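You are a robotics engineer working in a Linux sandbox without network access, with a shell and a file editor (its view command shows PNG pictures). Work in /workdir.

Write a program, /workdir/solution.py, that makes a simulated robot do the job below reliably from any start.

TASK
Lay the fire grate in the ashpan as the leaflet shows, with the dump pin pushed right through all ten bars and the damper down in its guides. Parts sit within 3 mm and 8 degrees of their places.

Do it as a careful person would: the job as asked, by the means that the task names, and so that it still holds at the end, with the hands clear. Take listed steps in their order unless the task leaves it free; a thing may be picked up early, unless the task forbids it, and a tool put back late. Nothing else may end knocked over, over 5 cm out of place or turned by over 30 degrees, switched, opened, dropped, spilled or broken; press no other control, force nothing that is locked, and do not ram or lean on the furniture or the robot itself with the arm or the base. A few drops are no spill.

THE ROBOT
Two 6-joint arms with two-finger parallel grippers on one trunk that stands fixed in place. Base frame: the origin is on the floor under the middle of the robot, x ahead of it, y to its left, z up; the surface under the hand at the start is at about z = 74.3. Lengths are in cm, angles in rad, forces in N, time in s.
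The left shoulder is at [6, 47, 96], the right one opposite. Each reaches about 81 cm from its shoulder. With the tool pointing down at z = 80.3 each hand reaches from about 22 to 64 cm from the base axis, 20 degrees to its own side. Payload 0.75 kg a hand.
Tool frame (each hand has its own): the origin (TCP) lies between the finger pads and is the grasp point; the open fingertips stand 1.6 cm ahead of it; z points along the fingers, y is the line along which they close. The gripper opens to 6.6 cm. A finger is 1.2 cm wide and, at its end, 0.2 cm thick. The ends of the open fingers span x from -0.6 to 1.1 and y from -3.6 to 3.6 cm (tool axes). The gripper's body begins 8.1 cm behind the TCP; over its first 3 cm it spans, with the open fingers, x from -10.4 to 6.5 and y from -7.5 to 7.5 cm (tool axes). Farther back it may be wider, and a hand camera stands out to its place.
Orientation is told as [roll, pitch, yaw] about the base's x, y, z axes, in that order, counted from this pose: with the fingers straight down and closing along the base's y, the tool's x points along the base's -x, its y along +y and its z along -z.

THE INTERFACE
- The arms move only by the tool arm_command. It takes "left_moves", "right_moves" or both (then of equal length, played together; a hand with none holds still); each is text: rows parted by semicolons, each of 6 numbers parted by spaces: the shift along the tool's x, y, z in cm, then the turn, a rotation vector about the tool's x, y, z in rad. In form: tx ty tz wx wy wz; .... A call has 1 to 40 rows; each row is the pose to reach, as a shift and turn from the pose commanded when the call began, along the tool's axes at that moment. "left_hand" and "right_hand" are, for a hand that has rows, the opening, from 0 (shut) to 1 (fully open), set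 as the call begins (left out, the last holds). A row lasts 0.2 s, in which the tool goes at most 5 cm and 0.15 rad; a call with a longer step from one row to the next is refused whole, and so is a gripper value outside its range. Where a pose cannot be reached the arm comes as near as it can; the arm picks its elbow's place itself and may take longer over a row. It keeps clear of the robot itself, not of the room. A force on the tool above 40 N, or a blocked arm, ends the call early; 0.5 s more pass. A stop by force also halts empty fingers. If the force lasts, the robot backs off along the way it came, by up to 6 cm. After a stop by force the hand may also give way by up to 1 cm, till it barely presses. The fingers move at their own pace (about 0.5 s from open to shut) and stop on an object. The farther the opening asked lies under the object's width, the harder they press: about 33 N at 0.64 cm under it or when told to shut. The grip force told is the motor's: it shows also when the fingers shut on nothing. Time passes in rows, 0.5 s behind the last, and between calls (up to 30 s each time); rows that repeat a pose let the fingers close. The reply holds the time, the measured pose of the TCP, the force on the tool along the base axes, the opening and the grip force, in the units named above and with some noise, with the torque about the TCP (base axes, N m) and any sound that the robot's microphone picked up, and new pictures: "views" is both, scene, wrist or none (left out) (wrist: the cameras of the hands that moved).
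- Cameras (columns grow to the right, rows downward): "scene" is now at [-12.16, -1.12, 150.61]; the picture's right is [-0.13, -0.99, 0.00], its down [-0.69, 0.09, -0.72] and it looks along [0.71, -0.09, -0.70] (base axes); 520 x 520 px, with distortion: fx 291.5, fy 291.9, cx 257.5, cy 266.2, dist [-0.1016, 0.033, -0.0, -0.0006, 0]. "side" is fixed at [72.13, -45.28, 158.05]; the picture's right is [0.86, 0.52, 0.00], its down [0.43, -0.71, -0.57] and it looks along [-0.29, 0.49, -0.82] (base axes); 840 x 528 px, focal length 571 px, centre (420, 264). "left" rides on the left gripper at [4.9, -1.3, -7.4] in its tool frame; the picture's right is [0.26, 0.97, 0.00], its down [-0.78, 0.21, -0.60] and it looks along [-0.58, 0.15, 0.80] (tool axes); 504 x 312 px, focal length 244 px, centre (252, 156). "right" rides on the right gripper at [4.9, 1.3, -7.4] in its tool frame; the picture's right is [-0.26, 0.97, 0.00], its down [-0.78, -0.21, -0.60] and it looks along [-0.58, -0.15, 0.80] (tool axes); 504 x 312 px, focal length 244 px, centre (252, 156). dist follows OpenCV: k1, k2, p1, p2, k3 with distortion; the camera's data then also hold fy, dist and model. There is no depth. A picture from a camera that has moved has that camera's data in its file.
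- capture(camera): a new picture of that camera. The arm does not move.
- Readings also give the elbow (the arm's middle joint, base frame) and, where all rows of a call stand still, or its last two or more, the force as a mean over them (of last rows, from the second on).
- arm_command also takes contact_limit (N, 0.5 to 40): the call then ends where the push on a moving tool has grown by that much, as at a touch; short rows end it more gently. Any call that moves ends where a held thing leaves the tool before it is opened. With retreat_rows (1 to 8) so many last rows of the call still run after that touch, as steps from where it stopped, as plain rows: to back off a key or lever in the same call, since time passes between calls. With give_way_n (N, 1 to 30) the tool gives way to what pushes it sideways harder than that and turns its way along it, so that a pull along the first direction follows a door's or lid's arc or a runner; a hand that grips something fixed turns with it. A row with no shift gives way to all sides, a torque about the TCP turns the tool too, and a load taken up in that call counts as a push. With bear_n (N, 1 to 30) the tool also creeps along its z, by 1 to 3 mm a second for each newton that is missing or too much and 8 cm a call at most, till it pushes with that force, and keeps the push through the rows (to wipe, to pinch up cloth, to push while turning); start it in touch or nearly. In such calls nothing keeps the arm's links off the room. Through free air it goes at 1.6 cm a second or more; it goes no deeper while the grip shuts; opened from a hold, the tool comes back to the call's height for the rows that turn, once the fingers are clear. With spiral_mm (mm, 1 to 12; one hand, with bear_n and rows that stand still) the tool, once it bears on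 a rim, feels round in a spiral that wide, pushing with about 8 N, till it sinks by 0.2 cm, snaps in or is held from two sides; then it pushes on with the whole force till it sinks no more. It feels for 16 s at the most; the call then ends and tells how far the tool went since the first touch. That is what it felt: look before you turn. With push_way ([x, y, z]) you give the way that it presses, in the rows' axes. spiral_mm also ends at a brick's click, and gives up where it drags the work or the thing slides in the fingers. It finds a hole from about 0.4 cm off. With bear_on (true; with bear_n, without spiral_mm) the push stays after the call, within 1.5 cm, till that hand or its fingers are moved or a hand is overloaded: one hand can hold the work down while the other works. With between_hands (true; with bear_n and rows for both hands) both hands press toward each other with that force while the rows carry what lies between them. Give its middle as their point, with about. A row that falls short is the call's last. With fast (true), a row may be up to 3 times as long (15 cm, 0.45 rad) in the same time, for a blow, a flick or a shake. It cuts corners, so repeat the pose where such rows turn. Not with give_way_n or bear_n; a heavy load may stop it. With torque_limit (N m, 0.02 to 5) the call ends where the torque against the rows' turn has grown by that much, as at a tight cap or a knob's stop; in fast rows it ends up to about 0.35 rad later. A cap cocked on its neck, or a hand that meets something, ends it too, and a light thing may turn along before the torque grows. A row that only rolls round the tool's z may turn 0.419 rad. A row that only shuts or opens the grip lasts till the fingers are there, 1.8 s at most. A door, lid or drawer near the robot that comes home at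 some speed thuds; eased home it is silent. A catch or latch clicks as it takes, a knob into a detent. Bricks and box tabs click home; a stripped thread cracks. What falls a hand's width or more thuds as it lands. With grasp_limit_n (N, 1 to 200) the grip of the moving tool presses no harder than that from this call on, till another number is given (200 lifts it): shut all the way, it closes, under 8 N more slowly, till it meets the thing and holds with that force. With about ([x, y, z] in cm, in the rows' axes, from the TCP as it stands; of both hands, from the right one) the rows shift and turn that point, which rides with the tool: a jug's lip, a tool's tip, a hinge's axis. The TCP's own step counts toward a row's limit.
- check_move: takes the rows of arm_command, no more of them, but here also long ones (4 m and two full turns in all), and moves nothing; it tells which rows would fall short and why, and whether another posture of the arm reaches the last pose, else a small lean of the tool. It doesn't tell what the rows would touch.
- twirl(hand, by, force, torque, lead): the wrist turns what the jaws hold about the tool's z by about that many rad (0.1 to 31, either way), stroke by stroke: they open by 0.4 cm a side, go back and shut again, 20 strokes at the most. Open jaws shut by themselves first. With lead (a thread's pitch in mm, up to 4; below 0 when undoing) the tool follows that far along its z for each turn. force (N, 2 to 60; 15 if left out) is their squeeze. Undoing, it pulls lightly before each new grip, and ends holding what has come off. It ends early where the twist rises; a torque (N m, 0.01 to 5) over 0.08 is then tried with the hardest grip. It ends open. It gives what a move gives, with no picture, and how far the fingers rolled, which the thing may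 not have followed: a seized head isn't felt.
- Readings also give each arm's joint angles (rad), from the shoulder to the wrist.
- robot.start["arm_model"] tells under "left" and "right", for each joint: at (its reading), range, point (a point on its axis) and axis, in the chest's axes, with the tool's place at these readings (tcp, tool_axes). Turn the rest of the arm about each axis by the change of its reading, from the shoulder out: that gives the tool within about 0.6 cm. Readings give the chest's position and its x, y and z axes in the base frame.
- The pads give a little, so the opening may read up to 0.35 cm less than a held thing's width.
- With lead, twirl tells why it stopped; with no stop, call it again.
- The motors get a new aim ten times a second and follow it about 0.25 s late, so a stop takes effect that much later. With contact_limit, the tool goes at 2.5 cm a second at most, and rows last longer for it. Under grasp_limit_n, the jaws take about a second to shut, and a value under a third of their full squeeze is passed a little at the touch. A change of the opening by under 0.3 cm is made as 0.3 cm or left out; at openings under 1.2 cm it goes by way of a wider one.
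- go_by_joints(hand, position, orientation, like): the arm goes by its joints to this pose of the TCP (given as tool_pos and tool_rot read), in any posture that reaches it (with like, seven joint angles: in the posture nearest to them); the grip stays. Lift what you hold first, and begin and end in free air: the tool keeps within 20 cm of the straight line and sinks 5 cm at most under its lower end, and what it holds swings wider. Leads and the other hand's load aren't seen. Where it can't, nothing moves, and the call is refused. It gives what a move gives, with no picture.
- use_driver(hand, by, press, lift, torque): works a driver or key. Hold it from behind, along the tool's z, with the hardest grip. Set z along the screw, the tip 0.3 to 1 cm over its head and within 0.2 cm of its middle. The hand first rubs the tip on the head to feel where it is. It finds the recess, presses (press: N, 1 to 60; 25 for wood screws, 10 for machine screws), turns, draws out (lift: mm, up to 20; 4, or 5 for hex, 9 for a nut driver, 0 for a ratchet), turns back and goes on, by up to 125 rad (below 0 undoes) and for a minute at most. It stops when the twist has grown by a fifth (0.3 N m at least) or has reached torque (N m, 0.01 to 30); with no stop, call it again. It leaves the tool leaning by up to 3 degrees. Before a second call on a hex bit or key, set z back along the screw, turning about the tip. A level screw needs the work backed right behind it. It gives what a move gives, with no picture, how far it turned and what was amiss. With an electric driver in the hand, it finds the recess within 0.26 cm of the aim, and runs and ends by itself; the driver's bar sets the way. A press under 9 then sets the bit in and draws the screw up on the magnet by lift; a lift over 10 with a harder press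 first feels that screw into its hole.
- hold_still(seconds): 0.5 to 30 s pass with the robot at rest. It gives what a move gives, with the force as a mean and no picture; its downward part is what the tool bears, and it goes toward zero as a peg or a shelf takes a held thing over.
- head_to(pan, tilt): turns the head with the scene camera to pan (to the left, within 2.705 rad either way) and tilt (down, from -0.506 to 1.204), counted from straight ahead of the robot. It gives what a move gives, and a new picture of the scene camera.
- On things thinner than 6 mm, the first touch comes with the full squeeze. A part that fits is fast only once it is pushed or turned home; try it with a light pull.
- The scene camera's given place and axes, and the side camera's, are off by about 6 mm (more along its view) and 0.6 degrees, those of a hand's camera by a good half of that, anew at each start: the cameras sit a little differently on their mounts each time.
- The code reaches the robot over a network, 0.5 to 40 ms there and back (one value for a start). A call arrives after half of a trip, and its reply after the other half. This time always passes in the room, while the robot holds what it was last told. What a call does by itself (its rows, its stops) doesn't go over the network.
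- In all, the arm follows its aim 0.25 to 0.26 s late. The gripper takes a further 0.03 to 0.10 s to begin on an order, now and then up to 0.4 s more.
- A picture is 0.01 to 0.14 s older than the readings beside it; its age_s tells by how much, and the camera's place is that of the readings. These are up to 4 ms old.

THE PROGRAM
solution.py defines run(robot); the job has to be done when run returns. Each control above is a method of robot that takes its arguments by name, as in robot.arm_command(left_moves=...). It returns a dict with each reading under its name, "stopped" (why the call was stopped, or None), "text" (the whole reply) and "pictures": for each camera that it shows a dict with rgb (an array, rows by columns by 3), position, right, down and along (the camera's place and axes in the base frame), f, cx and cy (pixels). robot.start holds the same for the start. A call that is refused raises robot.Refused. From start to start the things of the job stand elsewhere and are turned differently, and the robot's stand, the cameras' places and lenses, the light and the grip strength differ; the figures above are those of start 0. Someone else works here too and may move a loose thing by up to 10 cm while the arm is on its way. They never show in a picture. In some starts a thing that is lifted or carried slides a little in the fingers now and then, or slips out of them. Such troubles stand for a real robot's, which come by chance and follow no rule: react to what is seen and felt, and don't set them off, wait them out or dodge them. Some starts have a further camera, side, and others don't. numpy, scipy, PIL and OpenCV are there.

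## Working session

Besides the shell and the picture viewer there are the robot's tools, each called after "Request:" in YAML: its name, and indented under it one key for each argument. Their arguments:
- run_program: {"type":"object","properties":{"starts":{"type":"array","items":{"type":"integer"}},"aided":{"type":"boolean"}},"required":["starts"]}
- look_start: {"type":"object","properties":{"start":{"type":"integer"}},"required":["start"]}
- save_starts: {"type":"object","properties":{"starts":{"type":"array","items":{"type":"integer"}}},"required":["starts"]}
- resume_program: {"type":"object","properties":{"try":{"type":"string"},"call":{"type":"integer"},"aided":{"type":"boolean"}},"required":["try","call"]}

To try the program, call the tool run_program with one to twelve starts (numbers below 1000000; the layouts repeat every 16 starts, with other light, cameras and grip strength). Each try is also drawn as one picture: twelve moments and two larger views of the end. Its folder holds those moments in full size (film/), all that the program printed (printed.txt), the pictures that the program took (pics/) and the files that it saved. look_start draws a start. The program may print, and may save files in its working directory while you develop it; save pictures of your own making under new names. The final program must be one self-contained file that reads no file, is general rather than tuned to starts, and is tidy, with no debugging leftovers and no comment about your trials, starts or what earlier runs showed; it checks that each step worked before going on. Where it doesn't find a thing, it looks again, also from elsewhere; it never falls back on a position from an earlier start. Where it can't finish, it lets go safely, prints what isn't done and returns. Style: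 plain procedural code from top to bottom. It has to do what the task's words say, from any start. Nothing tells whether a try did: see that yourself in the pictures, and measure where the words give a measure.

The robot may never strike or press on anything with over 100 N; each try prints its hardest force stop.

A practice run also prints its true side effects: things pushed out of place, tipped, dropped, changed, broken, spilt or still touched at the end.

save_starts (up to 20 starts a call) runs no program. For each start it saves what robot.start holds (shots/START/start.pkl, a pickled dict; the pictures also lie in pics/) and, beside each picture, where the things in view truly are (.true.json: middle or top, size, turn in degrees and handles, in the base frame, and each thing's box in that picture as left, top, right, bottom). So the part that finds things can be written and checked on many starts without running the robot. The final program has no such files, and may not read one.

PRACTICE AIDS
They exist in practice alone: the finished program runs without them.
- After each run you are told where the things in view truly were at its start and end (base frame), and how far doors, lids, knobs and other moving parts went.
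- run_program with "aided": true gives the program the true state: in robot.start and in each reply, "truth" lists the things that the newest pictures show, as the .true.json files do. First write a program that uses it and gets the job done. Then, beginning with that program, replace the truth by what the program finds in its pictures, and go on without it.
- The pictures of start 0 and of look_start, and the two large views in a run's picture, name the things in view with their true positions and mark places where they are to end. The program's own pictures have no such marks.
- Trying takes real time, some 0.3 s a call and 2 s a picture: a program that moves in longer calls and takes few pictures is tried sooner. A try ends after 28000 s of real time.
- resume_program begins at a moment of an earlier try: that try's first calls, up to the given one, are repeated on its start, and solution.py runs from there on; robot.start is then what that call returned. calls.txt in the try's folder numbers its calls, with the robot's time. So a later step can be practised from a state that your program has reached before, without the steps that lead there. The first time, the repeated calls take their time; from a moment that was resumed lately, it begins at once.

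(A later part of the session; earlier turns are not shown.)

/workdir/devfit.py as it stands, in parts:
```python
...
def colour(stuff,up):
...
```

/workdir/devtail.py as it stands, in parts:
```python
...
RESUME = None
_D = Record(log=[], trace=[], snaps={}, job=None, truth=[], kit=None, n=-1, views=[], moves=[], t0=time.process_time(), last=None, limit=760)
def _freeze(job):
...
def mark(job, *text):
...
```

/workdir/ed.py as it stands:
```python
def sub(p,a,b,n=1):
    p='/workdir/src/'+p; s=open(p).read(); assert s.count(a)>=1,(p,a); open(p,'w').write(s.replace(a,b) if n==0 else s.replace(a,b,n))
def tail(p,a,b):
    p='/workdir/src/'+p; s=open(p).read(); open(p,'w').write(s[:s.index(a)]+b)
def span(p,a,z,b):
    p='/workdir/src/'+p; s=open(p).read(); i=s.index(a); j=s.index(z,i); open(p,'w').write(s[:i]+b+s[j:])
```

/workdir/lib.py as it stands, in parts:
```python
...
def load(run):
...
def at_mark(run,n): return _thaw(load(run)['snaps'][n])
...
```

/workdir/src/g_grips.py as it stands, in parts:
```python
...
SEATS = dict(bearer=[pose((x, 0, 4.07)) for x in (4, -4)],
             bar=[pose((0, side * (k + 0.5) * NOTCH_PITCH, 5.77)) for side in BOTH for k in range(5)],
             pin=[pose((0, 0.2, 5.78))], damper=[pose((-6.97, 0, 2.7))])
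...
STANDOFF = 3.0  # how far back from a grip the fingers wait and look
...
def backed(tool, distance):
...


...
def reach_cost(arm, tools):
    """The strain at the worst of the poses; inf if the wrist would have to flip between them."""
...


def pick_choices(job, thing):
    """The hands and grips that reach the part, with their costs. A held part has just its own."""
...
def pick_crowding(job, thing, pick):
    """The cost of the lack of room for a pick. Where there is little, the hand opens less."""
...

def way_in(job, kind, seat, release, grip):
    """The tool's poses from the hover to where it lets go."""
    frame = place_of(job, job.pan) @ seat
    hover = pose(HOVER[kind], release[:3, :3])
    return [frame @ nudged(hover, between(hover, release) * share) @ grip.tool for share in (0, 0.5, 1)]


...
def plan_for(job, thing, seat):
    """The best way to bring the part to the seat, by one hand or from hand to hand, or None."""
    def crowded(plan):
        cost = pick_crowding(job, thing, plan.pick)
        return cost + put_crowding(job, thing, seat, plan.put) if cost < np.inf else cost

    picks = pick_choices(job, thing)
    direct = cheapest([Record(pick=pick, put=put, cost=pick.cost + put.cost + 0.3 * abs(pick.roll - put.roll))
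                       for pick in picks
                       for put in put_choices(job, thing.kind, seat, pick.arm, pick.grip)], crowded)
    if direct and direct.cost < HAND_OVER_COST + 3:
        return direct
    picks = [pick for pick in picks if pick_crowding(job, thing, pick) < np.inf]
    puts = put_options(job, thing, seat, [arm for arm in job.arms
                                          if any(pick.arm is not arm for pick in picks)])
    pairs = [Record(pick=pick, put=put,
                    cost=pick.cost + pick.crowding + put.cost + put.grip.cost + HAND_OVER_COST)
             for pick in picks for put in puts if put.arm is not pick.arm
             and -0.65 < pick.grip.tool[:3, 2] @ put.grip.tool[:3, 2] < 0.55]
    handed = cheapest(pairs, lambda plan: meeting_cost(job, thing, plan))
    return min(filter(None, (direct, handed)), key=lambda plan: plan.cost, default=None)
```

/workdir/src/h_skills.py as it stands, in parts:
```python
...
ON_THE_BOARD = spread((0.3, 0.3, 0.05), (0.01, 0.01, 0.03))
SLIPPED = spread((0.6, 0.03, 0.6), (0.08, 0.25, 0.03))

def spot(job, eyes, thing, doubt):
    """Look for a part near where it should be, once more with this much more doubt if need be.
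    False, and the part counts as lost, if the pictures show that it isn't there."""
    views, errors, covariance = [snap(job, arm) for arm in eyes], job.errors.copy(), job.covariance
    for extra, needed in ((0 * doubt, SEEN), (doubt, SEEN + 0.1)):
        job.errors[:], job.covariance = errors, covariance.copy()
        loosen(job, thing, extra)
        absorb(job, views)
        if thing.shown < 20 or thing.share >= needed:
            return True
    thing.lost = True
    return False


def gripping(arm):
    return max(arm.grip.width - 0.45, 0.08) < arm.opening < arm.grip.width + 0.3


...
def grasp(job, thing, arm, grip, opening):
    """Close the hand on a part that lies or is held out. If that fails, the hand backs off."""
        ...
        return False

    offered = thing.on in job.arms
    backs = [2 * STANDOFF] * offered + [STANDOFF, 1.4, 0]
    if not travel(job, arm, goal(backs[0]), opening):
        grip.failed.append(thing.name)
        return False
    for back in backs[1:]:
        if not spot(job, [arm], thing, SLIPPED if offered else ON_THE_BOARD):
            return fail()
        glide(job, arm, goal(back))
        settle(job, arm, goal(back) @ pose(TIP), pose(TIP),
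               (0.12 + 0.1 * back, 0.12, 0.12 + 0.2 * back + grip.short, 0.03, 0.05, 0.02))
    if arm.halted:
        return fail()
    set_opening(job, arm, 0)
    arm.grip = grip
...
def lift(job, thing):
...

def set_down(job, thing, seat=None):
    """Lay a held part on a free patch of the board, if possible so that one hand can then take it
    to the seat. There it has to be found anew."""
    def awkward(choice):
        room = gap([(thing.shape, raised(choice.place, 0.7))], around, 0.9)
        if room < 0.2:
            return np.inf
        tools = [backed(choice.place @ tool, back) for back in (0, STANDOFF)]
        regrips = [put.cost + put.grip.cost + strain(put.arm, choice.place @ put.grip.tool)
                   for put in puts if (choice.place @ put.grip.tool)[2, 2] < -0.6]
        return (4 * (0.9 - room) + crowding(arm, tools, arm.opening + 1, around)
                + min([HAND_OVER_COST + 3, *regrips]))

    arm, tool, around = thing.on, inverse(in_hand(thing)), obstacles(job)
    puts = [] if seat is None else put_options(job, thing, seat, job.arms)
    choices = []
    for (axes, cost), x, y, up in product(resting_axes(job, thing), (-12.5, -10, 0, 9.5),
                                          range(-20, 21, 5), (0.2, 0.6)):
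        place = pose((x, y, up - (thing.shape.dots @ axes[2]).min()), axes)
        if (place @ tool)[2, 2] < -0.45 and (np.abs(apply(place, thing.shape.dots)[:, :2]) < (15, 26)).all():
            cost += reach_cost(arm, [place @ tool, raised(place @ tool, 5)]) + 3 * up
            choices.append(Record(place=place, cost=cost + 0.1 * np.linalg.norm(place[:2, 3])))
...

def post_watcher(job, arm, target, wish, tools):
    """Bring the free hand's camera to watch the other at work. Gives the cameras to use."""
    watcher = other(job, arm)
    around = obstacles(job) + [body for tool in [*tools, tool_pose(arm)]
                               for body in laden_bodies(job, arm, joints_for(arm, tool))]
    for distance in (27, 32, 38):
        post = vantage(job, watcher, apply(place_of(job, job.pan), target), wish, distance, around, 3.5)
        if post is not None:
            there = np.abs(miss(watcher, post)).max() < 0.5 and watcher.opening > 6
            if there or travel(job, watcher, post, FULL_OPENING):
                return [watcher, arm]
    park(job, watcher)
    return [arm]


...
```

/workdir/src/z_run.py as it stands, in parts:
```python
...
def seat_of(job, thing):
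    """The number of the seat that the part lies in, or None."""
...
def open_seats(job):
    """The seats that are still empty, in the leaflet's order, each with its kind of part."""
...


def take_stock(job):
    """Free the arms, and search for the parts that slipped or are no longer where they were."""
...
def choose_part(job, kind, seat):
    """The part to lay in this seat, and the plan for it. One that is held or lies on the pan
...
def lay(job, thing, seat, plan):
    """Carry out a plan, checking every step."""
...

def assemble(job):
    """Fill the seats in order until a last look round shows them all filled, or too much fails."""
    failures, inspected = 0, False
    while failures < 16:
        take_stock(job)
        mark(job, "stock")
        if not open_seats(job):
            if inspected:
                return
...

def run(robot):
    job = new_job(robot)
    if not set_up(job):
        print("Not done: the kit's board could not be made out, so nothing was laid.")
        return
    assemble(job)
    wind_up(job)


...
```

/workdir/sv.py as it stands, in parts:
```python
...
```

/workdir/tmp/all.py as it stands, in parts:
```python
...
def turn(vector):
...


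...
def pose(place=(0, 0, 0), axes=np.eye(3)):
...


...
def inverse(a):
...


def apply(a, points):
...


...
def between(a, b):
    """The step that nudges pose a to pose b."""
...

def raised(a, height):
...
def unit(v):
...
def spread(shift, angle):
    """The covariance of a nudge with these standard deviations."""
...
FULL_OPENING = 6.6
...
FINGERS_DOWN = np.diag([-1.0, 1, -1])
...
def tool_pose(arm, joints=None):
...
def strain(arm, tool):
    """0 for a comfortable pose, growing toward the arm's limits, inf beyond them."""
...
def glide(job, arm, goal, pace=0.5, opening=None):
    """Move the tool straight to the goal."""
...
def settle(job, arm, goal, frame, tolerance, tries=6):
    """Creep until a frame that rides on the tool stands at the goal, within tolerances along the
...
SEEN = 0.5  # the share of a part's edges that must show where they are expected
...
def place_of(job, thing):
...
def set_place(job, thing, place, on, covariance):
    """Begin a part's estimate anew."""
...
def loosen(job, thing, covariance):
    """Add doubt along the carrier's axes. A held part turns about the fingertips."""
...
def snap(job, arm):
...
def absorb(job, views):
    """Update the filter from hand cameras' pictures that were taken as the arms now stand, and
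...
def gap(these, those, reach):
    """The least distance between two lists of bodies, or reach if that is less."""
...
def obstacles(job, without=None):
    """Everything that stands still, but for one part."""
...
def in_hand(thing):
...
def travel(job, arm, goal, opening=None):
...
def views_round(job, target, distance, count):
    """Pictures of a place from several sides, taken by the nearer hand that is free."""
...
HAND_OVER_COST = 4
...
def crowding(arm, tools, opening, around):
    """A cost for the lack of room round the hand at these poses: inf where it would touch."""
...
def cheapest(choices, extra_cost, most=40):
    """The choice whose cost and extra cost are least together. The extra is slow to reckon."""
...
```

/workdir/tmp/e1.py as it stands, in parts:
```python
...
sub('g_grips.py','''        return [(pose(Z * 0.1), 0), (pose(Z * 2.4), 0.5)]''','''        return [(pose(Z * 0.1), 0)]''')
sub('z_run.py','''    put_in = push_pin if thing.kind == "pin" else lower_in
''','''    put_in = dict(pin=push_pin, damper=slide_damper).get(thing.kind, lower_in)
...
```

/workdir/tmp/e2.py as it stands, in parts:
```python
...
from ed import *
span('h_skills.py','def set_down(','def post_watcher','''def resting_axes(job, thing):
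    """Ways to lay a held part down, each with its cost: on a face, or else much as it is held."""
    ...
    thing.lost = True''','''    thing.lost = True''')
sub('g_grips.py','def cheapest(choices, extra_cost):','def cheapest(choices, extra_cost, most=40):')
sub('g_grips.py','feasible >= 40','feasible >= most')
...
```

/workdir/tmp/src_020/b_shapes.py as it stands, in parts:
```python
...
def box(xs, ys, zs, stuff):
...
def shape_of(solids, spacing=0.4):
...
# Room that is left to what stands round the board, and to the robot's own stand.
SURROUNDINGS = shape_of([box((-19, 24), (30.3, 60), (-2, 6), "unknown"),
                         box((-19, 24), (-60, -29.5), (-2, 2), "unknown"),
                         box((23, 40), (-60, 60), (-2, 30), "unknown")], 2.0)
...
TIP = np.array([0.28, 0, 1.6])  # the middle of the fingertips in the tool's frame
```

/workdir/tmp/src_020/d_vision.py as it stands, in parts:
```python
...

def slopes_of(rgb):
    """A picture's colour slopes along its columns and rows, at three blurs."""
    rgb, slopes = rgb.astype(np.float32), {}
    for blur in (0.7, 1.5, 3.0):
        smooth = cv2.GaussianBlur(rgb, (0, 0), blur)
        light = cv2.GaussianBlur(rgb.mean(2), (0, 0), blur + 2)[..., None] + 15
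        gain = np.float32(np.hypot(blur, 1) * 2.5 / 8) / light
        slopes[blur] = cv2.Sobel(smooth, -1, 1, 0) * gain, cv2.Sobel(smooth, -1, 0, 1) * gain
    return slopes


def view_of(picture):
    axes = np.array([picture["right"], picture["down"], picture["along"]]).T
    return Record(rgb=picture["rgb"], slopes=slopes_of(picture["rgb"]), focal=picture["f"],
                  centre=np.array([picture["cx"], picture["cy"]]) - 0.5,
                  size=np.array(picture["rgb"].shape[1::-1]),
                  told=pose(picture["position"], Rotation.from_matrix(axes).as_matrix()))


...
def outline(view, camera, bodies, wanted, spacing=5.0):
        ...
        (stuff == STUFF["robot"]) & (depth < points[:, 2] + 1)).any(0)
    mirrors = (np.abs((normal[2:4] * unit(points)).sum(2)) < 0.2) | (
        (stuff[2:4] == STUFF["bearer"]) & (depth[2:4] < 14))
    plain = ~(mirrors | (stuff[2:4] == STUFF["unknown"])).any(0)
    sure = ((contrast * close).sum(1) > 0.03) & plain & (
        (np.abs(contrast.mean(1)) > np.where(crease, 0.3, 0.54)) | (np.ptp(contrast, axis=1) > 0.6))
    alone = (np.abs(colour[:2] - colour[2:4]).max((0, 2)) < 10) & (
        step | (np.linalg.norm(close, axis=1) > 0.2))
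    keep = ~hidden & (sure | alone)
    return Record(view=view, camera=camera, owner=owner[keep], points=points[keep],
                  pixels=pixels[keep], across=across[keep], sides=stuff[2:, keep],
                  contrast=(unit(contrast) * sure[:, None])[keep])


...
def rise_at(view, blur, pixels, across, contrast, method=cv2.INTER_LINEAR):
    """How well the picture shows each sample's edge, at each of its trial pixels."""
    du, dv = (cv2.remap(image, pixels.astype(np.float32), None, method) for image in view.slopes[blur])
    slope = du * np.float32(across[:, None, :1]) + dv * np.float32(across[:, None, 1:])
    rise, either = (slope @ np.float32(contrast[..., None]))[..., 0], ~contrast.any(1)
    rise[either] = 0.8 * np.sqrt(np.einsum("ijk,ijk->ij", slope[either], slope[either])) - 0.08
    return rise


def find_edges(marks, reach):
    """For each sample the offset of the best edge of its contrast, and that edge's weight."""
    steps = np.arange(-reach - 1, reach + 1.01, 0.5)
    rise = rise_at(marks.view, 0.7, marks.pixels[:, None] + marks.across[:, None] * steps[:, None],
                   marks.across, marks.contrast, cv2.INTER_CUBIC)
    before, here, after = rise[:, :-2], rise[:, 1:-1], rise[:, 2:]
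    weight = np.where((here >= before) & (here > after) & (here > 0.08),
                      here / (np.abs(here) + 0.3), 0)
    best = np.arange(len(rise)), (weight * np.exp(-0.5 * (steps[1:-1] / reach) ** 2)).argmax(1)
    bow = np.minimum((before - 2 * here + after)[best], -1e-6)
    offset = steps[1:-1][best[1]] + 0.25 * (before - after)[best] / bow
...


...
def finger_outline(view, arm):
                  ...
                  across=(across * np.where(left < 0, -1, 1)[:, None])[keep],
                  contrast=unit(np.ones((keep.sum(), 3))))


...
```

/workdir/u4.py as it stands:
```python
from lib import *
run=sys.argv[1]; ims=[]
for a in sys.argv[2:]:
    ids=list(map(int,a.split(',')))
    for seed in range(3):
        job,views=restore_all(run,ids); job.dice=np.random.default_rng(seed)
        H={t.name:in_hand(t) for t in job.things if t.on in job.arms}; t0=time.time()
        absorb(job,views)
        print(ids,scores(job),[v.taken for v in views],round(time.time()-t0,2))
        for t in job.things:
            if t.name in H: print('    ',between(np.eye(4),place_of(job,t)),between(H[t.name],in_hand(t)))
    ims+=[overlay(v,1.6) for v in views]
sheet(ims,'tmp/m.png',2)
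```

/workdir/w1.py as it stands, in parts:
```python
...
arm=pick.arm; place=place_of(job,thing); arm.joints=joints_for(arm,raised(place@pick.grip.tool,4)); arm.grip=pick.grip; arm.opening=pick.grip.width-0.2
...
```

```bash
cd /workdir; python - <<'EOF'
from ed import *
span('h_skills.py','''        regrips = [put.cost''','''    arm, tool, around = thing.on''','''        cost = 4 * (0.9 - room) + crowding(arm, tools, arm.opening + 1, around)
        return cost + regrip_cost(choice.place, puts, around) if cost < np.inf else cost

''')
sub('h_skills.py','''def set_down(''','''def regrip_cost(place, puts, around):
    """What it costs to take a part from this place with a grip that can put it in."""
    picks = [Record(put=put, tool=place @ put.grip.tool, cost=put.cost + put.grip.cost) for put in puts]
    for pick in picks:
        pick.cost += strain(pick.put.arm, pick.tool) if pick.tool[2, 2] < -0.6 else np.inf
    best = cheapest(picks, lambda pick: crowding(pick.put.arm, [pick.tool], pick.put.grip.opening, around), 3)
    return min(best.cost if best else np.inf, HAND_OVER_COST + 3)


def set_down(''')
EOF
python w1.py 020_start2 590 14; python w1.py 020_start4 670 14;  python w1.py 020_start2 508 14;  python w1.py 020_start6 426 14; ls runs/005_start3 runs/005_start3/pics | head -40; ls shots/3 shots/3/pics; cat shots/3/pics/000_side.true.json | python -c "
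import json,sys
d=json.load(sys.stdin)
for x in (d if isinstance(d,list) else d.get('things',d)): print({k:v for k,v in x.items() if k!='box'})"
```

```text
pick right 0.6060371413898238 [0.707 0.5   0.5  ] 0.9167788028717041
[[  0.      0.707   0.707   0.   ]
 [ -0.      0.707  -0.707 -20.   ]
 [ -1.      0.      0.      0.55 ]
 [  0.      0.      0.      1.   ]] 3.6882975101470947
(np.float64(1.1556451938538466), 'right', 'right', array([ 0.707, -0.183, -0.683])) 4.229999542236328
pick left 0.6348591875851208 [0.707 0.354 0.612] 0.659520149230957
[[  1.   -0.   -0.  -10. ]
 [ -0.   -1.    0.    0. ]
 [ -0.    0.   -1.    2.2]
 [  0.    0.    0.    1. ]] 3.049912452697754
(np.float64(8.361179086741027), 'left', 'right', array([0.   , 0.342, 0.94 ])) 8.654741764068604
pick right 3.066748643748273 [-0.616  0.788  0.   ] 0.3542311191558838
[[  0.     1.     0.     0.  ]
 [  0.     0.     1.   -15.  ]
 [  1.     0.     0.     2.25]
 [  0.     0.     0.     1.  ]] 3.0409374237060547
(np.float64(8.615759672808052), 'right', 'left', array([-0.94 , -0.342,  0.   ])) 5.9775824546813965
pick right 2.581720548694469 [ 0.    -0.788 -0.616] 2.0011329650878906
[[  0.   -1.   -0.    0. ]
 [  1.    0.   -0.  -15. ]
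 [  0.    0.    1.    2.6]
 [  0.    0.    0.    1. ]] 4.91839075088501
(np.float64(0.9836599315470056), 'right', 'right', array([ 0.259,  0.25 , -0.933])) 5.282418727874756
runs/005_start3:
calls.txt
film
film.png
log.pkl
pics
printed.txt
solution.py

runs/005_start3/pics:
000_left.json
000_left.png
000_right.json
000_right.png
000_scene.json
000_scene.png
000_side.json
000_side.png
004_scene.json
004_scene.png
005_right.json
005_right.png
006_right.json
006_right.png
007_right.json
007_right.png
008_right.json
008_right.png
010_right.json
010_right.png
011_right.json
011_right.png
012_right.json
012_right.png
013_right.json
013_right.png
015_right.json
015_right.png
018_left.json
018_left.png
shots/3:
pics
start.pkl

shots/3/pics:
000_left.json
000_left.png
000_left.true.json
000_right.json
000_right.png
000_right.true.json
000_scene.json
000_scene.png
000_scene.true.json
000_side.json
000_side.png
000_side.true.json
{'name': 'notched bearer', 'centre': [63.5, 8.5, 77.4], 'size': [19.0, 0.6, 3.8], 'yaw': -90.0, 'tilt': 0, 'foot_top_z': [75.5, 79.3]}
{'name': 'notched bearer', 'centre': [63.5, -18.5, 77.4], 'size': [19.0, 0.6, 3.8], 'yaw': -90.0, 'tilt': 0, 'foot_top_z': [75.5, 79.3]}
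{'name': 'fire bar', 'centre': [51.0, 7.8, 76.7], 'size': [0.9, 12.4, 2.4], 'yaw': -90.0, 'tilt': 0, 'foot_top_z': [75.5, 77.9]}
{'name': 'fire bar', 'centre': [51.0, 10.7, 76.7], 'size': [0.9, 12.4, 2.4], 'yaw': -90.0, 'tilt': 0, 'foot_top_z': [75.5, 77.9]}
{'name': 'fire bar', 'centre': [51.0, 13.6, 76.7], 'size': [0.9, 12.4, 2.4], 'yaw': -90.0, 'tilt': 0, 'foot_top_z': [75.5, 77.9]}
{'name': 'fire bar', 'centre': [51.0, 16.5, 76.7], 'size': [0.9, 12.4, 2.4], 'yaw': -90.0, 'tilt': 0, 'foot_top_z': [75.5, 77.9]}
{'name': 'fire bar', 'centre': [48.3, 23.4, 74.6], 'size': [0.9, 12.4, 2.4], 'yaw': 90.0, 'tilt': 99, 'foot_top_z': [74.0, 75.3]}
{'name': 'fire bar', 'centre': [51.0, -17.8, 76.7], 'size': [0.9, 12.4, 2.4], 'yaw': -90.0, 'tilt': 0, 'foot_top_z': [75.5, 77.9]}
{'name': 'fire bar', 'centre': [51.0, -20.7, 76.7], 'size': [0.9, 12.4, 2.4], 'yaw': -90.0, 'tilt': 0, 'foot_top_z': [75.5, 77.9]}
{'name': 'fire bar', 'centre': [51.0, -23.6, 76.7], 'size': [0.9, 12.4, 2.4], 'yaw': -90.0, 'tilt': 0, 'foot_top_z': [75.5, 77.9]}
{'name': 'fire bar', 'centre': [51.0, -26.5, 76.7], 'size': [0.9, 12.4, 2.4], 'yaw': -90.0, 'tilt': 0, 'foot_top_z': [75.5, 77.9]}
{'name': 'fire bar', 'centre': [51.0, -29.4, 76.7], 'size': [0.9, 12.4, 2.4], 'yaw': -90.0, 'tilt': 0, 'foot_top_z': [75.5, 77.9]}
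{'name': 'damper', 'centre': [38.0, -15.4, 77.4], 'size': [12.0, 2.4, 4.4], 'yaw': 59.0, 'tilt': 13, 'foot_top_z': [75.0, 79.8]}
{'name': 'dump pin', 'centre': [38.4, 8.5, 77.2], 'size': [1.6, 1.6, 21.8], 'yaw': 0.0, 'tilt': 90, 'foot_top_z': [76.3, 78.1]}
{'name': 'grease cup', 'centre': [37.5, 26.5, 75.8], 'size': [2.9, 2.9, 3.6], 'yaw': -90.0, 'tilt': 0, 'foot_top_z': [74.0, 77.6]}
{'name': 'safety valve', 'centre': [45.5, 26.5, 76.9], 'size': [3.8, 3.8, 5.8], 'yaw': -90.0, 'tilt': 0, 'foot_top_z': [74.0, 79.8]}
```

```bash
cd /workdir; for c in scene left; do cat shots/3/pics/000_$c.true.json | python -c "
import json,sys
d=json.load(sys.stdin)
for x in (d if isinstance(d,list) else d.get('things',d)):
    if 'bar' not in x['name']: print({k:v for k,v in x.items() if k!='box'})"; done; grep -v '^ ' runs/005_start3/calls.txt | cut -c1-60 | sed -n 18,45p; python - <<'EOF'
import cv2,numpy as np,glob
f=sorted(glob.glob('/workdir/runs/005_start3/pics/0[1-4]*_left.png')); print(f)
ims=[cv2.imread(x)[::-1,::-1] for x in f[:9]]
while len(ims)%3: ims.append(ims[0]*0)
cv2.imwrite('/workdir/tmp/m.png',np.vstack([np.hstack(ims[i:i+3]) for i in range(0,len(ims),3)]))
EOF
```

```text
{'name': 'notched bearer', 'centre': [63.5, 8.5, 77.4], 'size': [19.0, 0.6, 3.8], 'yaw': -90.0, 'tilt': 0, 'foot_top_z': [75.5, 79.3]}
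{'name': 'notched bearer', 'centre': [63.5, -18.5, 77.4], 'size': [19.0, 0.6, 3.8], 'yaw': -90.0, 'tilt': 0, 'foot_top_z': [75.5, 79.3]}
{'name': 'damper', 'centre': [38.0, -15.4, 77.4], 'size': [12.0, 2.4, 4.4], 'yaw': 59.0, 'tilt': 13, 'foot_top_z': [75.0, 79.8]}
{'name': 'dump pin', 'centre': [38.4, 8.5, 77.2], 'size': [1.6, 1.6, 21.8], 'yaw': 0.0, 'tilt': 90, 'foot_top_z': [76.3, 78.1]}
{'name': 'grease cup', 'centre': [37.5, 26.5, 75.8], 'size': [2.9, 2.9, 3.6], 'yaw': -90.0, 'tilt': 0, 'foot_top_z': [74.0, 77.6]}
{'name': 'safety valve', 'centre': [45.5, 26.5, 76.9], 'size': [3.8, 3.8, 5.8], 'yaw': -90.0, 'tilt': 0, 'foot_top_z': [74.0, 79.8]}
{'name': 'notched bearer', 'centre': [63.5, 8.5, 77.4], 'size': [19.0, 0.6, 3.8], 'yaw': -90.0, 'tilt': 0, 'foot_top_z': [75.5, 79.3]}
{'name': 'notched bearer', 'centre': [63.5, -18.5, 77.4], 'size': [19.0, 0.6, 3.8], 'yaw': -90.0, 'tilt': 0, 'foot_top_z': [75.5, 79.3]}
{'name': 'damper', 'centre': [38.0, -15.4, 77.4], 'size': [12.0, 2.4, 4.4], 'yaw': 59.0, 'tilt': 13, 'foot_top_z': [75.0, 79.8]}
{'name': 'dump pin', 'centre': [38.4, 8.5, 77.2], 'size': [1.6, 1.6, 21.8], 'yaw': 0.0, 'tilt': 90, 'foot_top_z': [76.3, 78.1]}
{'name': 'grease cup', 'centre': [37.5, 26.5, 75.8], 'size': [2.9, 2.9, 3.6], 'yaw': -90.0, 'tilt': 0, 'foot_top_z': [74.0, 77.6]}
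{'name': 'safety valve', 'centre': [45.5, 26.5, 76.9], 'size': [3.8, 3.8, 5.8], 'yaw': -90.0, 'tilt': 0, 'foot_top_z': [74.0, 79.8]}
18 35.1 s arm_command
19 37.1 s arm_command
20 38.4 s arm_command
21 39.9 s arm_command
22 43.1 s arm_command
23 46.4 s arm_command
['/workdir/runs/005_start3/pics/018_left.png', '/workdir/runs/005_start3/pics/019_left.png', '/workdir/runs/005_start3/pics/020_left.png', '/workdir/runs/005_start3/pics/021_left.png', '/workdir/runs/005_start3/pics/023_left.png', '/workdir/runs/005_start3/pics/024_left.png', '/workdir/runs/005_start3/pics/025_left.png', '/workdir/runs/005_start3/pics/026_left.png', '/workdir/runs/005_start3/pics/028_left.png']
```

View /workdir/tmp/m.png

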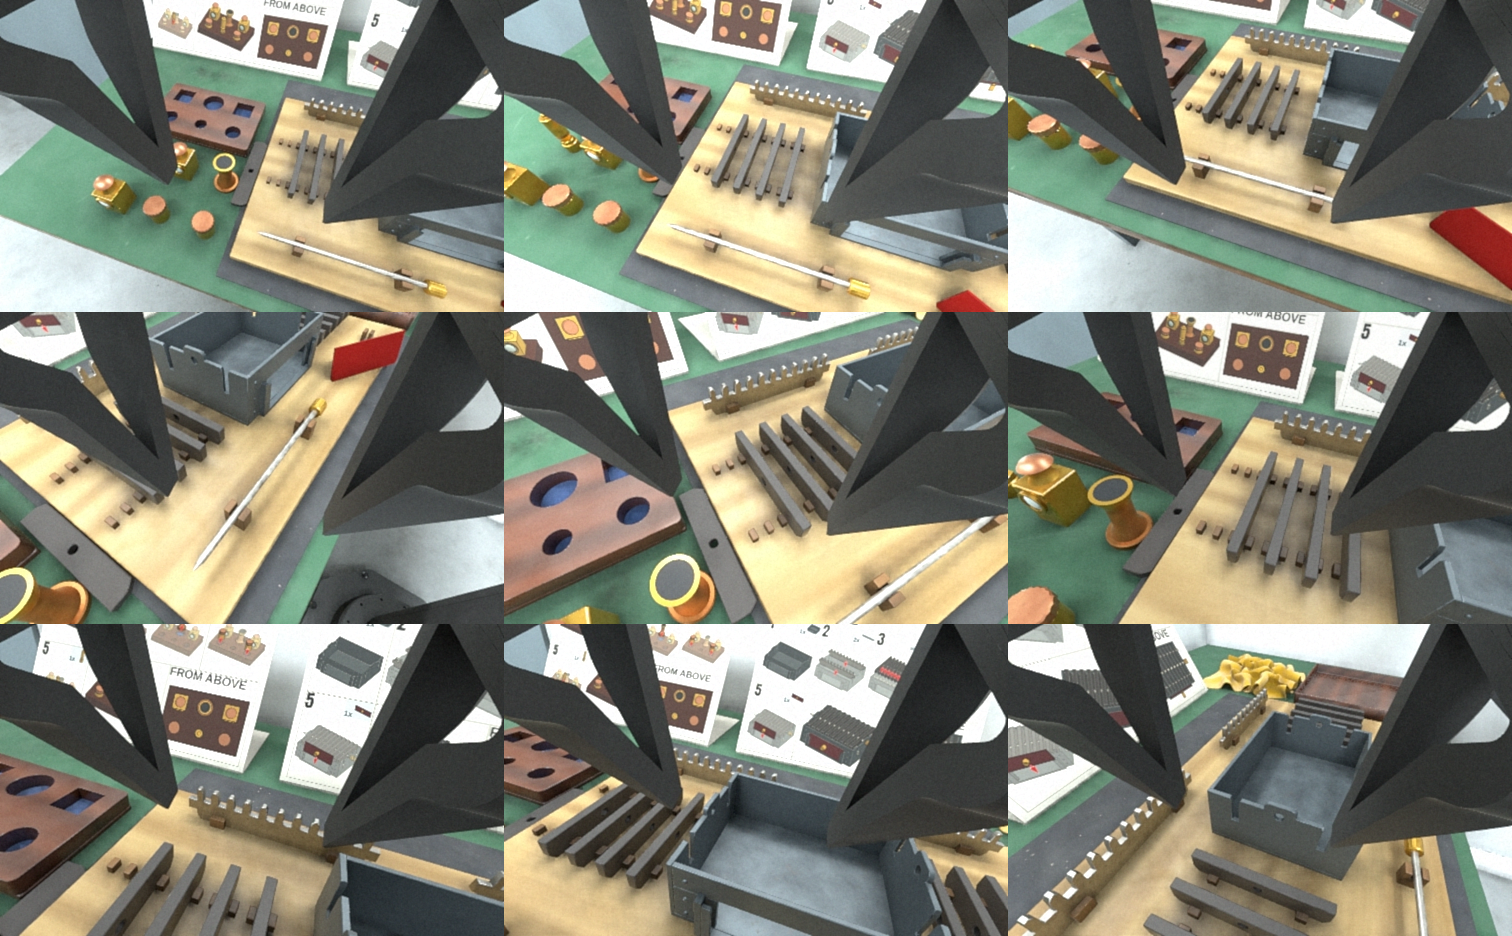

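```bash
cd /workdir; python - <<'EOF'
from ed import *
sub('b_shapes.py','''SURROUNDINGS = shape_of([box((-19, 24), (30.3, 60), (-2, 6), "unknown"),
                         box((-19, 24), (-60, -29.5), (-2, 2), "unknown"),''','''SURROUNDINGS = shape_of([box((-15, 24), (30.3, 60), (-2, 6), "unknown"),
                         box((-15, 24), (-60, -29.5), (-2, 2), "unknown"),''')
sub('g_grips.py','''def way_in(''','''def best_pick(job, thing):
    """The most upright of the easy ways to take the part, whatever is to follow, or None."""
    picks = pick_choices(job, thing)
    for pick in picks:
        pick.cost += 6 * (1 + (place_of(job, thing) @ pick.grip.tool)[2, 2])
    return cheapest(picks, lambda pick: pick_crowding(job, thing, pick))


def way_in(''')
sub('g_grips.py','''    return min(filter(None, (direct, handed)), key=lambda plan: plan.cost, default=None)
''','''    return min(filter(None, (direct, handed)), key=lambda plan: plan.cost, default=None)


def slides_of(job, thing):
    """For each clear way along the ground, the distance after which the part is best to take."""
    place, around, slides = place_of(job, thing), obstacles(job, thing), []
    length = unit(place[:3, thing.shape.half.argmax()] * (1, 1, 0))
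    for way in (length, -length, np.cross(Z, length), np.cross(length, Z)):
        best = Record(cost=np.inf)
        for distance in np.arange(1.5, 15.1, 1.5):
            moved = pose(way * distance) @ place
            if gap([(thing.shape, raised(moved, 0.4))], around, 0) < -0.15 or moved[0, 3] < -17:
                break
            set_place(job, thing, moved, None, ON_THE_BOARD)
            pick = best_pick(job, thing)
            if pick and pick.cost + 0.1 * distance < best.cost:
                best = Record(way=way, distance=distance, cost=pick.cost + 0.1 * distance)
        slides += [best] * bool(best.cost < np.inf)
    set_place(job, thing, place, None, spread(0.08, 0.015))
    return slides


def push_for(job, thing):
    """How shut fingers can best push a part that no grip reaches to where one does, or None."""
    def crowded(push):
        along = [pose(push.shift * share) @ push.tool for share in np.linspace(0, 1, 9)]
        return (crowding(push.arm, [backed(push.tool, back) for back in (0, 1.5, STANDOFF)], 0, obstacles(job))
                + crowding(push.arm, along, 0, obstacles(job, thing)))

    dots, pushes = apply(place_of(job, thing), thing.shape.dots), []
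    middle = place_of(job, thing)[:3, 3]
    leans = (-0.45, -0.25, 0, 0.25, 0.45)
    for slide, arm, quarter, pitch, roll in product(slides_of(job, thing), job.arms, range(4), leans, leans):
        tip = middle + slide.way * (((dots - middle) @ slide.way).min() - 1.3)
        tip[2] = dots[:, 2].min() + 0.5
        axes = turn(Z * (np.arctan2(slide.way[1], slide.way[0]) + quarter * np.pi / 2))
        tool = pose(tip, axes @ turn((roll, pitch, 0)) @ FINGERS_DOWN) @ pose(-TIP)
        shift = slide.way * (slide.distance + 1)
        cost = reach_cost(arm, [backed(tool, STANDOFF), tool, pose(shift) @ tool]) + pitch ** 2 + roll ** 2
        pushes.append(Record(arm=arm, tool=tool, shift=shift, cost=cost + slide.cost))
    return cheapest(pushes, crowded)
''')
sub('h_skills.py','''def post_watcher''','''def push_free(job, thing, push):
    """Push a part along the ground with the shut fingers. It then has to be found anew."""
    arm, tool = push.arm, push.tool
    if not travel(job, arm, backed(tool, 2 * STANDOFF), FULL_OPENING):
        return False
    for back in (STANDOFF, 1, 0):
        absorb(job, [snap(job, arm)])
        glide(job, arm, backed(tool, back), opening=0.1)
        settle(job, arm, backed(tool, back) @ pose(TIP), pose(TIP), (0.2, 0.2, 0.15 + 0.2 * back, 1, 1, 1))
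    for share in (1 / 3, 2 / 3, 1):
        glide(job, arm, pose(push.shift * share) @ tool, 0.4)
    set_place(job, thing, pose(push.shift - unit(push.shift)) @ place_of(job, thing), None, ON_THE_BOARD)
    thing.lost = True
    return glide(job, arm, backed(pose(-0.5 * unit(push.shift)) @ tool_pose(arm), 2 * STANDOFF))


def post_watcher''')
span('z_run.py','def assemble(job):','def run(robot)','''def rescue(job, kind):
    """With no plan for any part of a kind, pick one up to lay it down better, or push one to where
    it can be picked up. Failing that, search for all of them again."""
    loose = [t for t in job.things if t.kind == kind and seat_of(job, t) is None]
    for thing in sorted((t for t in loose if not t.lost), key=lambda t: t.failures):
        thing.failures += 1
        pick = best_pick(job, thing)
        if pick:
            return grasp(job, thing, pick.arm, pick.grip, pick.opening) and lift(job, thing)
        push = push_for(job, thing)
        if push:
            return push_free(job, thing, push)
    for thing in loose:
        thing.lost, thing.missing = True, False
    return False


def assemble(job):
    """Fill the seats in order until a last look round shows them all filled, or too much fails."""
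    failures, inspected = 0, False
    while failures < 20:
        take_stock(job)
        mark(job, "stock")
        if not open_seats(job):
            if inspected:
                return
            for y in (-6, 6):
                views_round(job, apply(place_of(job, job.pan), (-2, y, 5)), 24, 2)
            inspected = True
            continue
        kind, seat = open_seats(job)[0]
        thing, plan = choose_part(job, kind, seat)
        held = next((t for t in job.things if t.on in job.arms), None)
        inspected = False
        if held and (held is not thing or held.failures % 3 == 2):
            held.failures += 1
            failures += 1 if set_down(job, held, seat if held.kind == kind else None) else 4
            print("set down", held.name)
        elif plan is None:
            print("no plan", kind)
            failures += 1 if rescue(job, kind) else 4
        else:
            ok = lay(job, thing, seat, plan)
            print(thing.name, ok, round(plan.cost, 1), plan.pick.arm.name[0] + plan.put.arm.name[0], between(seat, in_hand(thing))[:3].round(2) if thing.on is job.pan else "")
            if not ok:
                failures, thing.failures = failures + 1, thing.failures + 1


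''')
EOF
cat > w3.py <<'EOF'
from lib import *
job=at_mark('020_start4',min(k for k in load('020_start4')['snaps'])); 
thing=job.things[12]; print(thing.name,place_of(job,thing)[:3,3])
for bx,by in ((51,-5),):
    job.board=pose((bx,by,75.5))
    for a in job.arms: a.shoulder=inverse(job.board)@pose(a.root)
    for t in job.things[3:12]: t.lost=True
    set_place(job,thing,pose((-2.7,28.4,-0.9),turn(-X*np.radians(99))),None,spread(0.1,0.01))
    t0=time.time(); print(best_pick(job,thing)); print([vars(s) for s in slides_of(job,thing)],time.time()-t0)
    p=push_for(job,thing); print(p.arm.name,p.cost,p.shift,p.tool,apply(p.tool,TIP),time.time()-t0)
    set_place(job,thing,pose(p.shift-unit(p.shift))@place_of(job,thing),None,spread(0.1,0.01))
    k=best_pick(job,thing); print(k.arm.name,k.cost,k.crowding,k.grip.tool, apply(place_of(job,thing)@k.grip.tool,TIP))
    plan=plan_for(job,thing,SEATS['bar'][9]); print(plan and (plan.cost,plan.pick.arm.name,plan.put.arm.name,plan.pick.grip.tool,plan.put.grip.tool),time.time()-t0)
EOF
python w3.py
```

```text
bar 12 [-0.019 24.433  1.18 ]
None
[{'way': array([-1., -0., -0.]), 'distance': np.float64(13.5), 'cost': np.float64(5.191642551252942)}] 7.045272350311279
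left 6.700573380522381 [-14.5  -0.   -0. ] [[ 1.     0.    -0.     4.52 ]
 [ 0.    -0.969  0.247 28.004]
 [ 0.    -0.247 -0.969  0.518]
 [ 0.     0.     0.     1.   ]] [ 4.8   28.4   -1.032] 14.398153066635132
left 3.8416425512529417 0.8871697263528312 [[ 1.    0.    0.   -2.28]
 [ 0.    0.    1.   -1.2 ]
 [ 0.   -1.    0.    0.  ]
 [ 0.    0.    0.    1.  ]] [-18.2    28.337  -1.295]
(np.float64(9.595709737821359), 'left', 'right', array([[ 1.  ,  0.  ,  0.  , -2.28],
       [ 0.  ,  0.  ,  1.  , -1.2 ],
       [ 0.  , -1.  ,  0.  ,  0.  ],
       [ 0.  ,  0.  ,  0.  ,  1.  ]]), array([[ 0.788,  0.   , -0.616,  2.764],
       [ 0.   , -1.   ,  0.   ,  0.   ],
       [-0.616,  0.   , -0.788,  1.683],
       [ 0.   ,  0.   ,  0.   ,  1.   ]])) 20.37357997894287
```

```bash
cd /workdir; python sv.py 020_start2 1.5 2 124 134 156 157; (time python v2.py 020_start2:7 020_start1:9) 2>&1 | grep -v '^$' | head -12
```

```text
pan 35 0.868 [0.63 0.75 0.82]
bearer 40 0.775 [0.59 0.64 0.72]
bar 172 0.916 [0.61 0.74 0.88]
pin 5 0.817 [0.8  0.8  0.81]
damper 6 0.908 [0.82 0.84 0.89]
13 [0.043 0.089 0.109] 25
real	0m26.494s
user	0m40.506s
sys	0m0.757s
```

View /workdir/tmp/m.png

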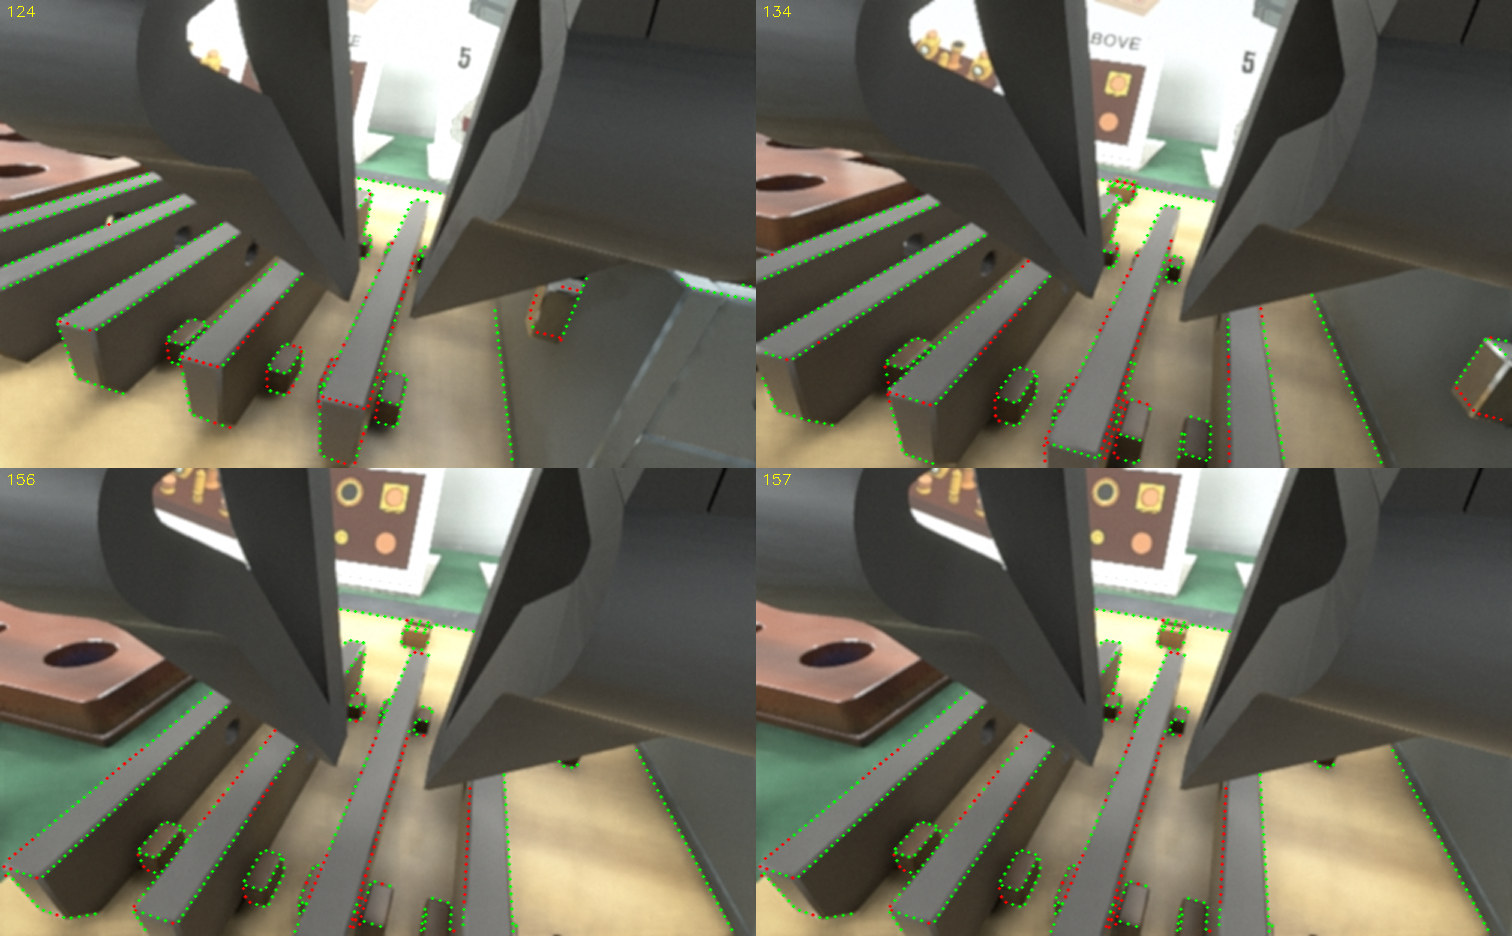

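```bash
cd /workdir; python - <<'EOF'
from ed import *
span('d_vision.py','def slopes_of','def view_of','''def warmth(rgb):
    """How much redder than blue a colour is. Shade hardly changes that."""
    return 3 * (rgb[..., 0] - rgb[..., 2]) / (rgb.sum(-1) + 60)


def slopes_of(rgb):
    """The slopes of a picture's colours and warmth along its columns and rows, at three blurs."""
    rgb, slopes = rgb.astype(np.float32), {}
    for blur in (0.7, 1.5, 3.0):
        smooth = cv2.GaussianBlur(rgb, (0, 0), blur)
        light = cv2.GaussianBlur(rgb.mean(2), (0, 0), blur + 2)[..., None] + 15
        gain = np.float32(np.hypot(blur, 1) * 2.5 / 8)
        slopes[blur] = [gain * np.dstack([cv2.Sobel(smooth, -1, *way) / light,
                                          cv2.Sobel(warmth(smooth), -1, *way)])
                        for way in ((1, 0), (0, 1))]
    return slopes


''')
sub('d_vision.py','''    keep = ~hidden & (sure | alone)
''','''    warmer = warmth(colour[3]) - warmth(colour[2])
    tint = np.sign(warmer) * (np.abs(warmer) > 0.18) * plain
    keep = ~hidden & (sure | alone)
''')
sub('d_vision.py','contrast=(unit(contrast) * sure[:, None])[keep])','contrast=np.c_[unit(contrast) * sure[:, None], tint][keep])')
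span('d_vision.py','    rise, either = (slope @','def find_edges','''    tinted, slope = slope[..., 3] * np.float32(contrast[:, 3:]), slope[..., :3]
    rise, either = (slope @ np.float32(contrast[:, :3, None]))[..., 0], ~contrast[:, :3].any(1)
    rise[either] = 0.8 * np.sqrt(np.einsum("ijk,ijk->ij", slope[either], slope[either])) - 0.08
    return np.where(tinted > 0.1, np.maximum(rise, tinted), rise)


''')
sub('d_vision.py','contrast=unit(np.ones((keep.sum(), 3))))','contrast=unit(np.tile([1, 1, 1, 0], (keep.sum(), 1))))')
EOF
python u4.py 020_start2 124 134 156 | cut -c1-150; python u4.py 020_start1 114 | cut -c1-150;  python v2.py 020_start2:7 020_start1:9
```

```text
[124] 0:97/43 8:59/82 9:74/67 10:95/69 11:98/53 12:100/42 [np.True_] 0.67
[124] 0:97/45 8:58/82 9:73/65 10:95/69 11:98/53 12:100/42 [np.True_] 0.64
[124] 0:97/45 8:58/80 9:75/65 10:95/69 11:98/54 12:100/42 [np.True_] 0.67
[134] 0:100/25 2:62/24 8:58/41 9:60/94 10:80/82 11:97/79 12:97/49 [np.True_] 0.35
[134] 0:100/25 2:62/24 8:58/41 9:60/94 10:80/82 11:97/79 12:97/49 [np.True_] 0.38
[134] 0:100/25 2:62/24 8:58/41 9:60/94 10:80/83 11:97/79 12:97/49 [np.True_] 0.38
[156] 0:100/28 9:53/49 10:58/82 11:89/84 12:84/92 [np.True_] 0.37
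[156] 0:100/28 9:50/51 10:58/82 11:89/84 12:84/92 [np.True_] 0.4
[156] 0:100/28 9:53/49 10:58/82 11:89/84 12:84/92 [np.True_] 0.45
[114] 0:71/92 1:92/25 2:63/122 8:69/75 9:94/91 10:97/71 11:100/71 12:100/45 [np.True_] 0.31
[114] 0:71/92 1:92/25 2:63/122 8:71/74 9:94/91 10:97/72 11:100/71 12:100/45 [np.True_] 0.21
[114] 0:71/92 1:92/25 2:63/122 8:70/75 9:94/91 10:97/71 11:100/71 12:100/45 [np.True_] 0.29
pan 35 0.871 [0.62 0.74 0.83]
bearer 40 0.781 [0.59 0.64 0.73]
bar 172 0.932 [0.62 0.78 0.91]
pin 5 0.835 [0.8  0.8  0.81]
damper 6 0.909 [0.82 0.83 0.89]
13 [0.043 0.087 0.102] 28
```

```bash
cd /workdir; python - <<'EOF'
from ed import *
span('h_skills.py','def spot(','def gripping','''def spot(job, eyes, thing, doubt, shaded=False):
    """Look for a part near where it should be, once more with this much more doubt if need be.
    False, and the part counts as lost, if the pictures show that it isn't there. In the hand's
    shade less of its outline has to show."""
    views, errors, covariance = [snap(job, arm) for arm in eyes], job.errors.copy(), job.covariance
    for more, needed in [(0, SEEN), (1, SEEN + 0.1)] + [(0, SEEN - 0.15)] * shaded:
        job.errors[:], job.covariance = errors, covariance.copy()
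        loosen(job, thing, more * doubt)
        absorb(job, views)
        if thing.shown < 20 or thing.share >= needed:
            return True
    thing.lost = True
    return False


''')
sub('h_skills.py','spot(job, [arm], thing, SLIPPED if offered else ON_THE_BOARD)','spot(job, [arm], thing, SLIPPED if offered else ON_THE_BOARD, not offered)')
EOF
sed -i 's/limit=760/limit=900/' devtail.py; ./build.sh
```

```text
(no output)
```

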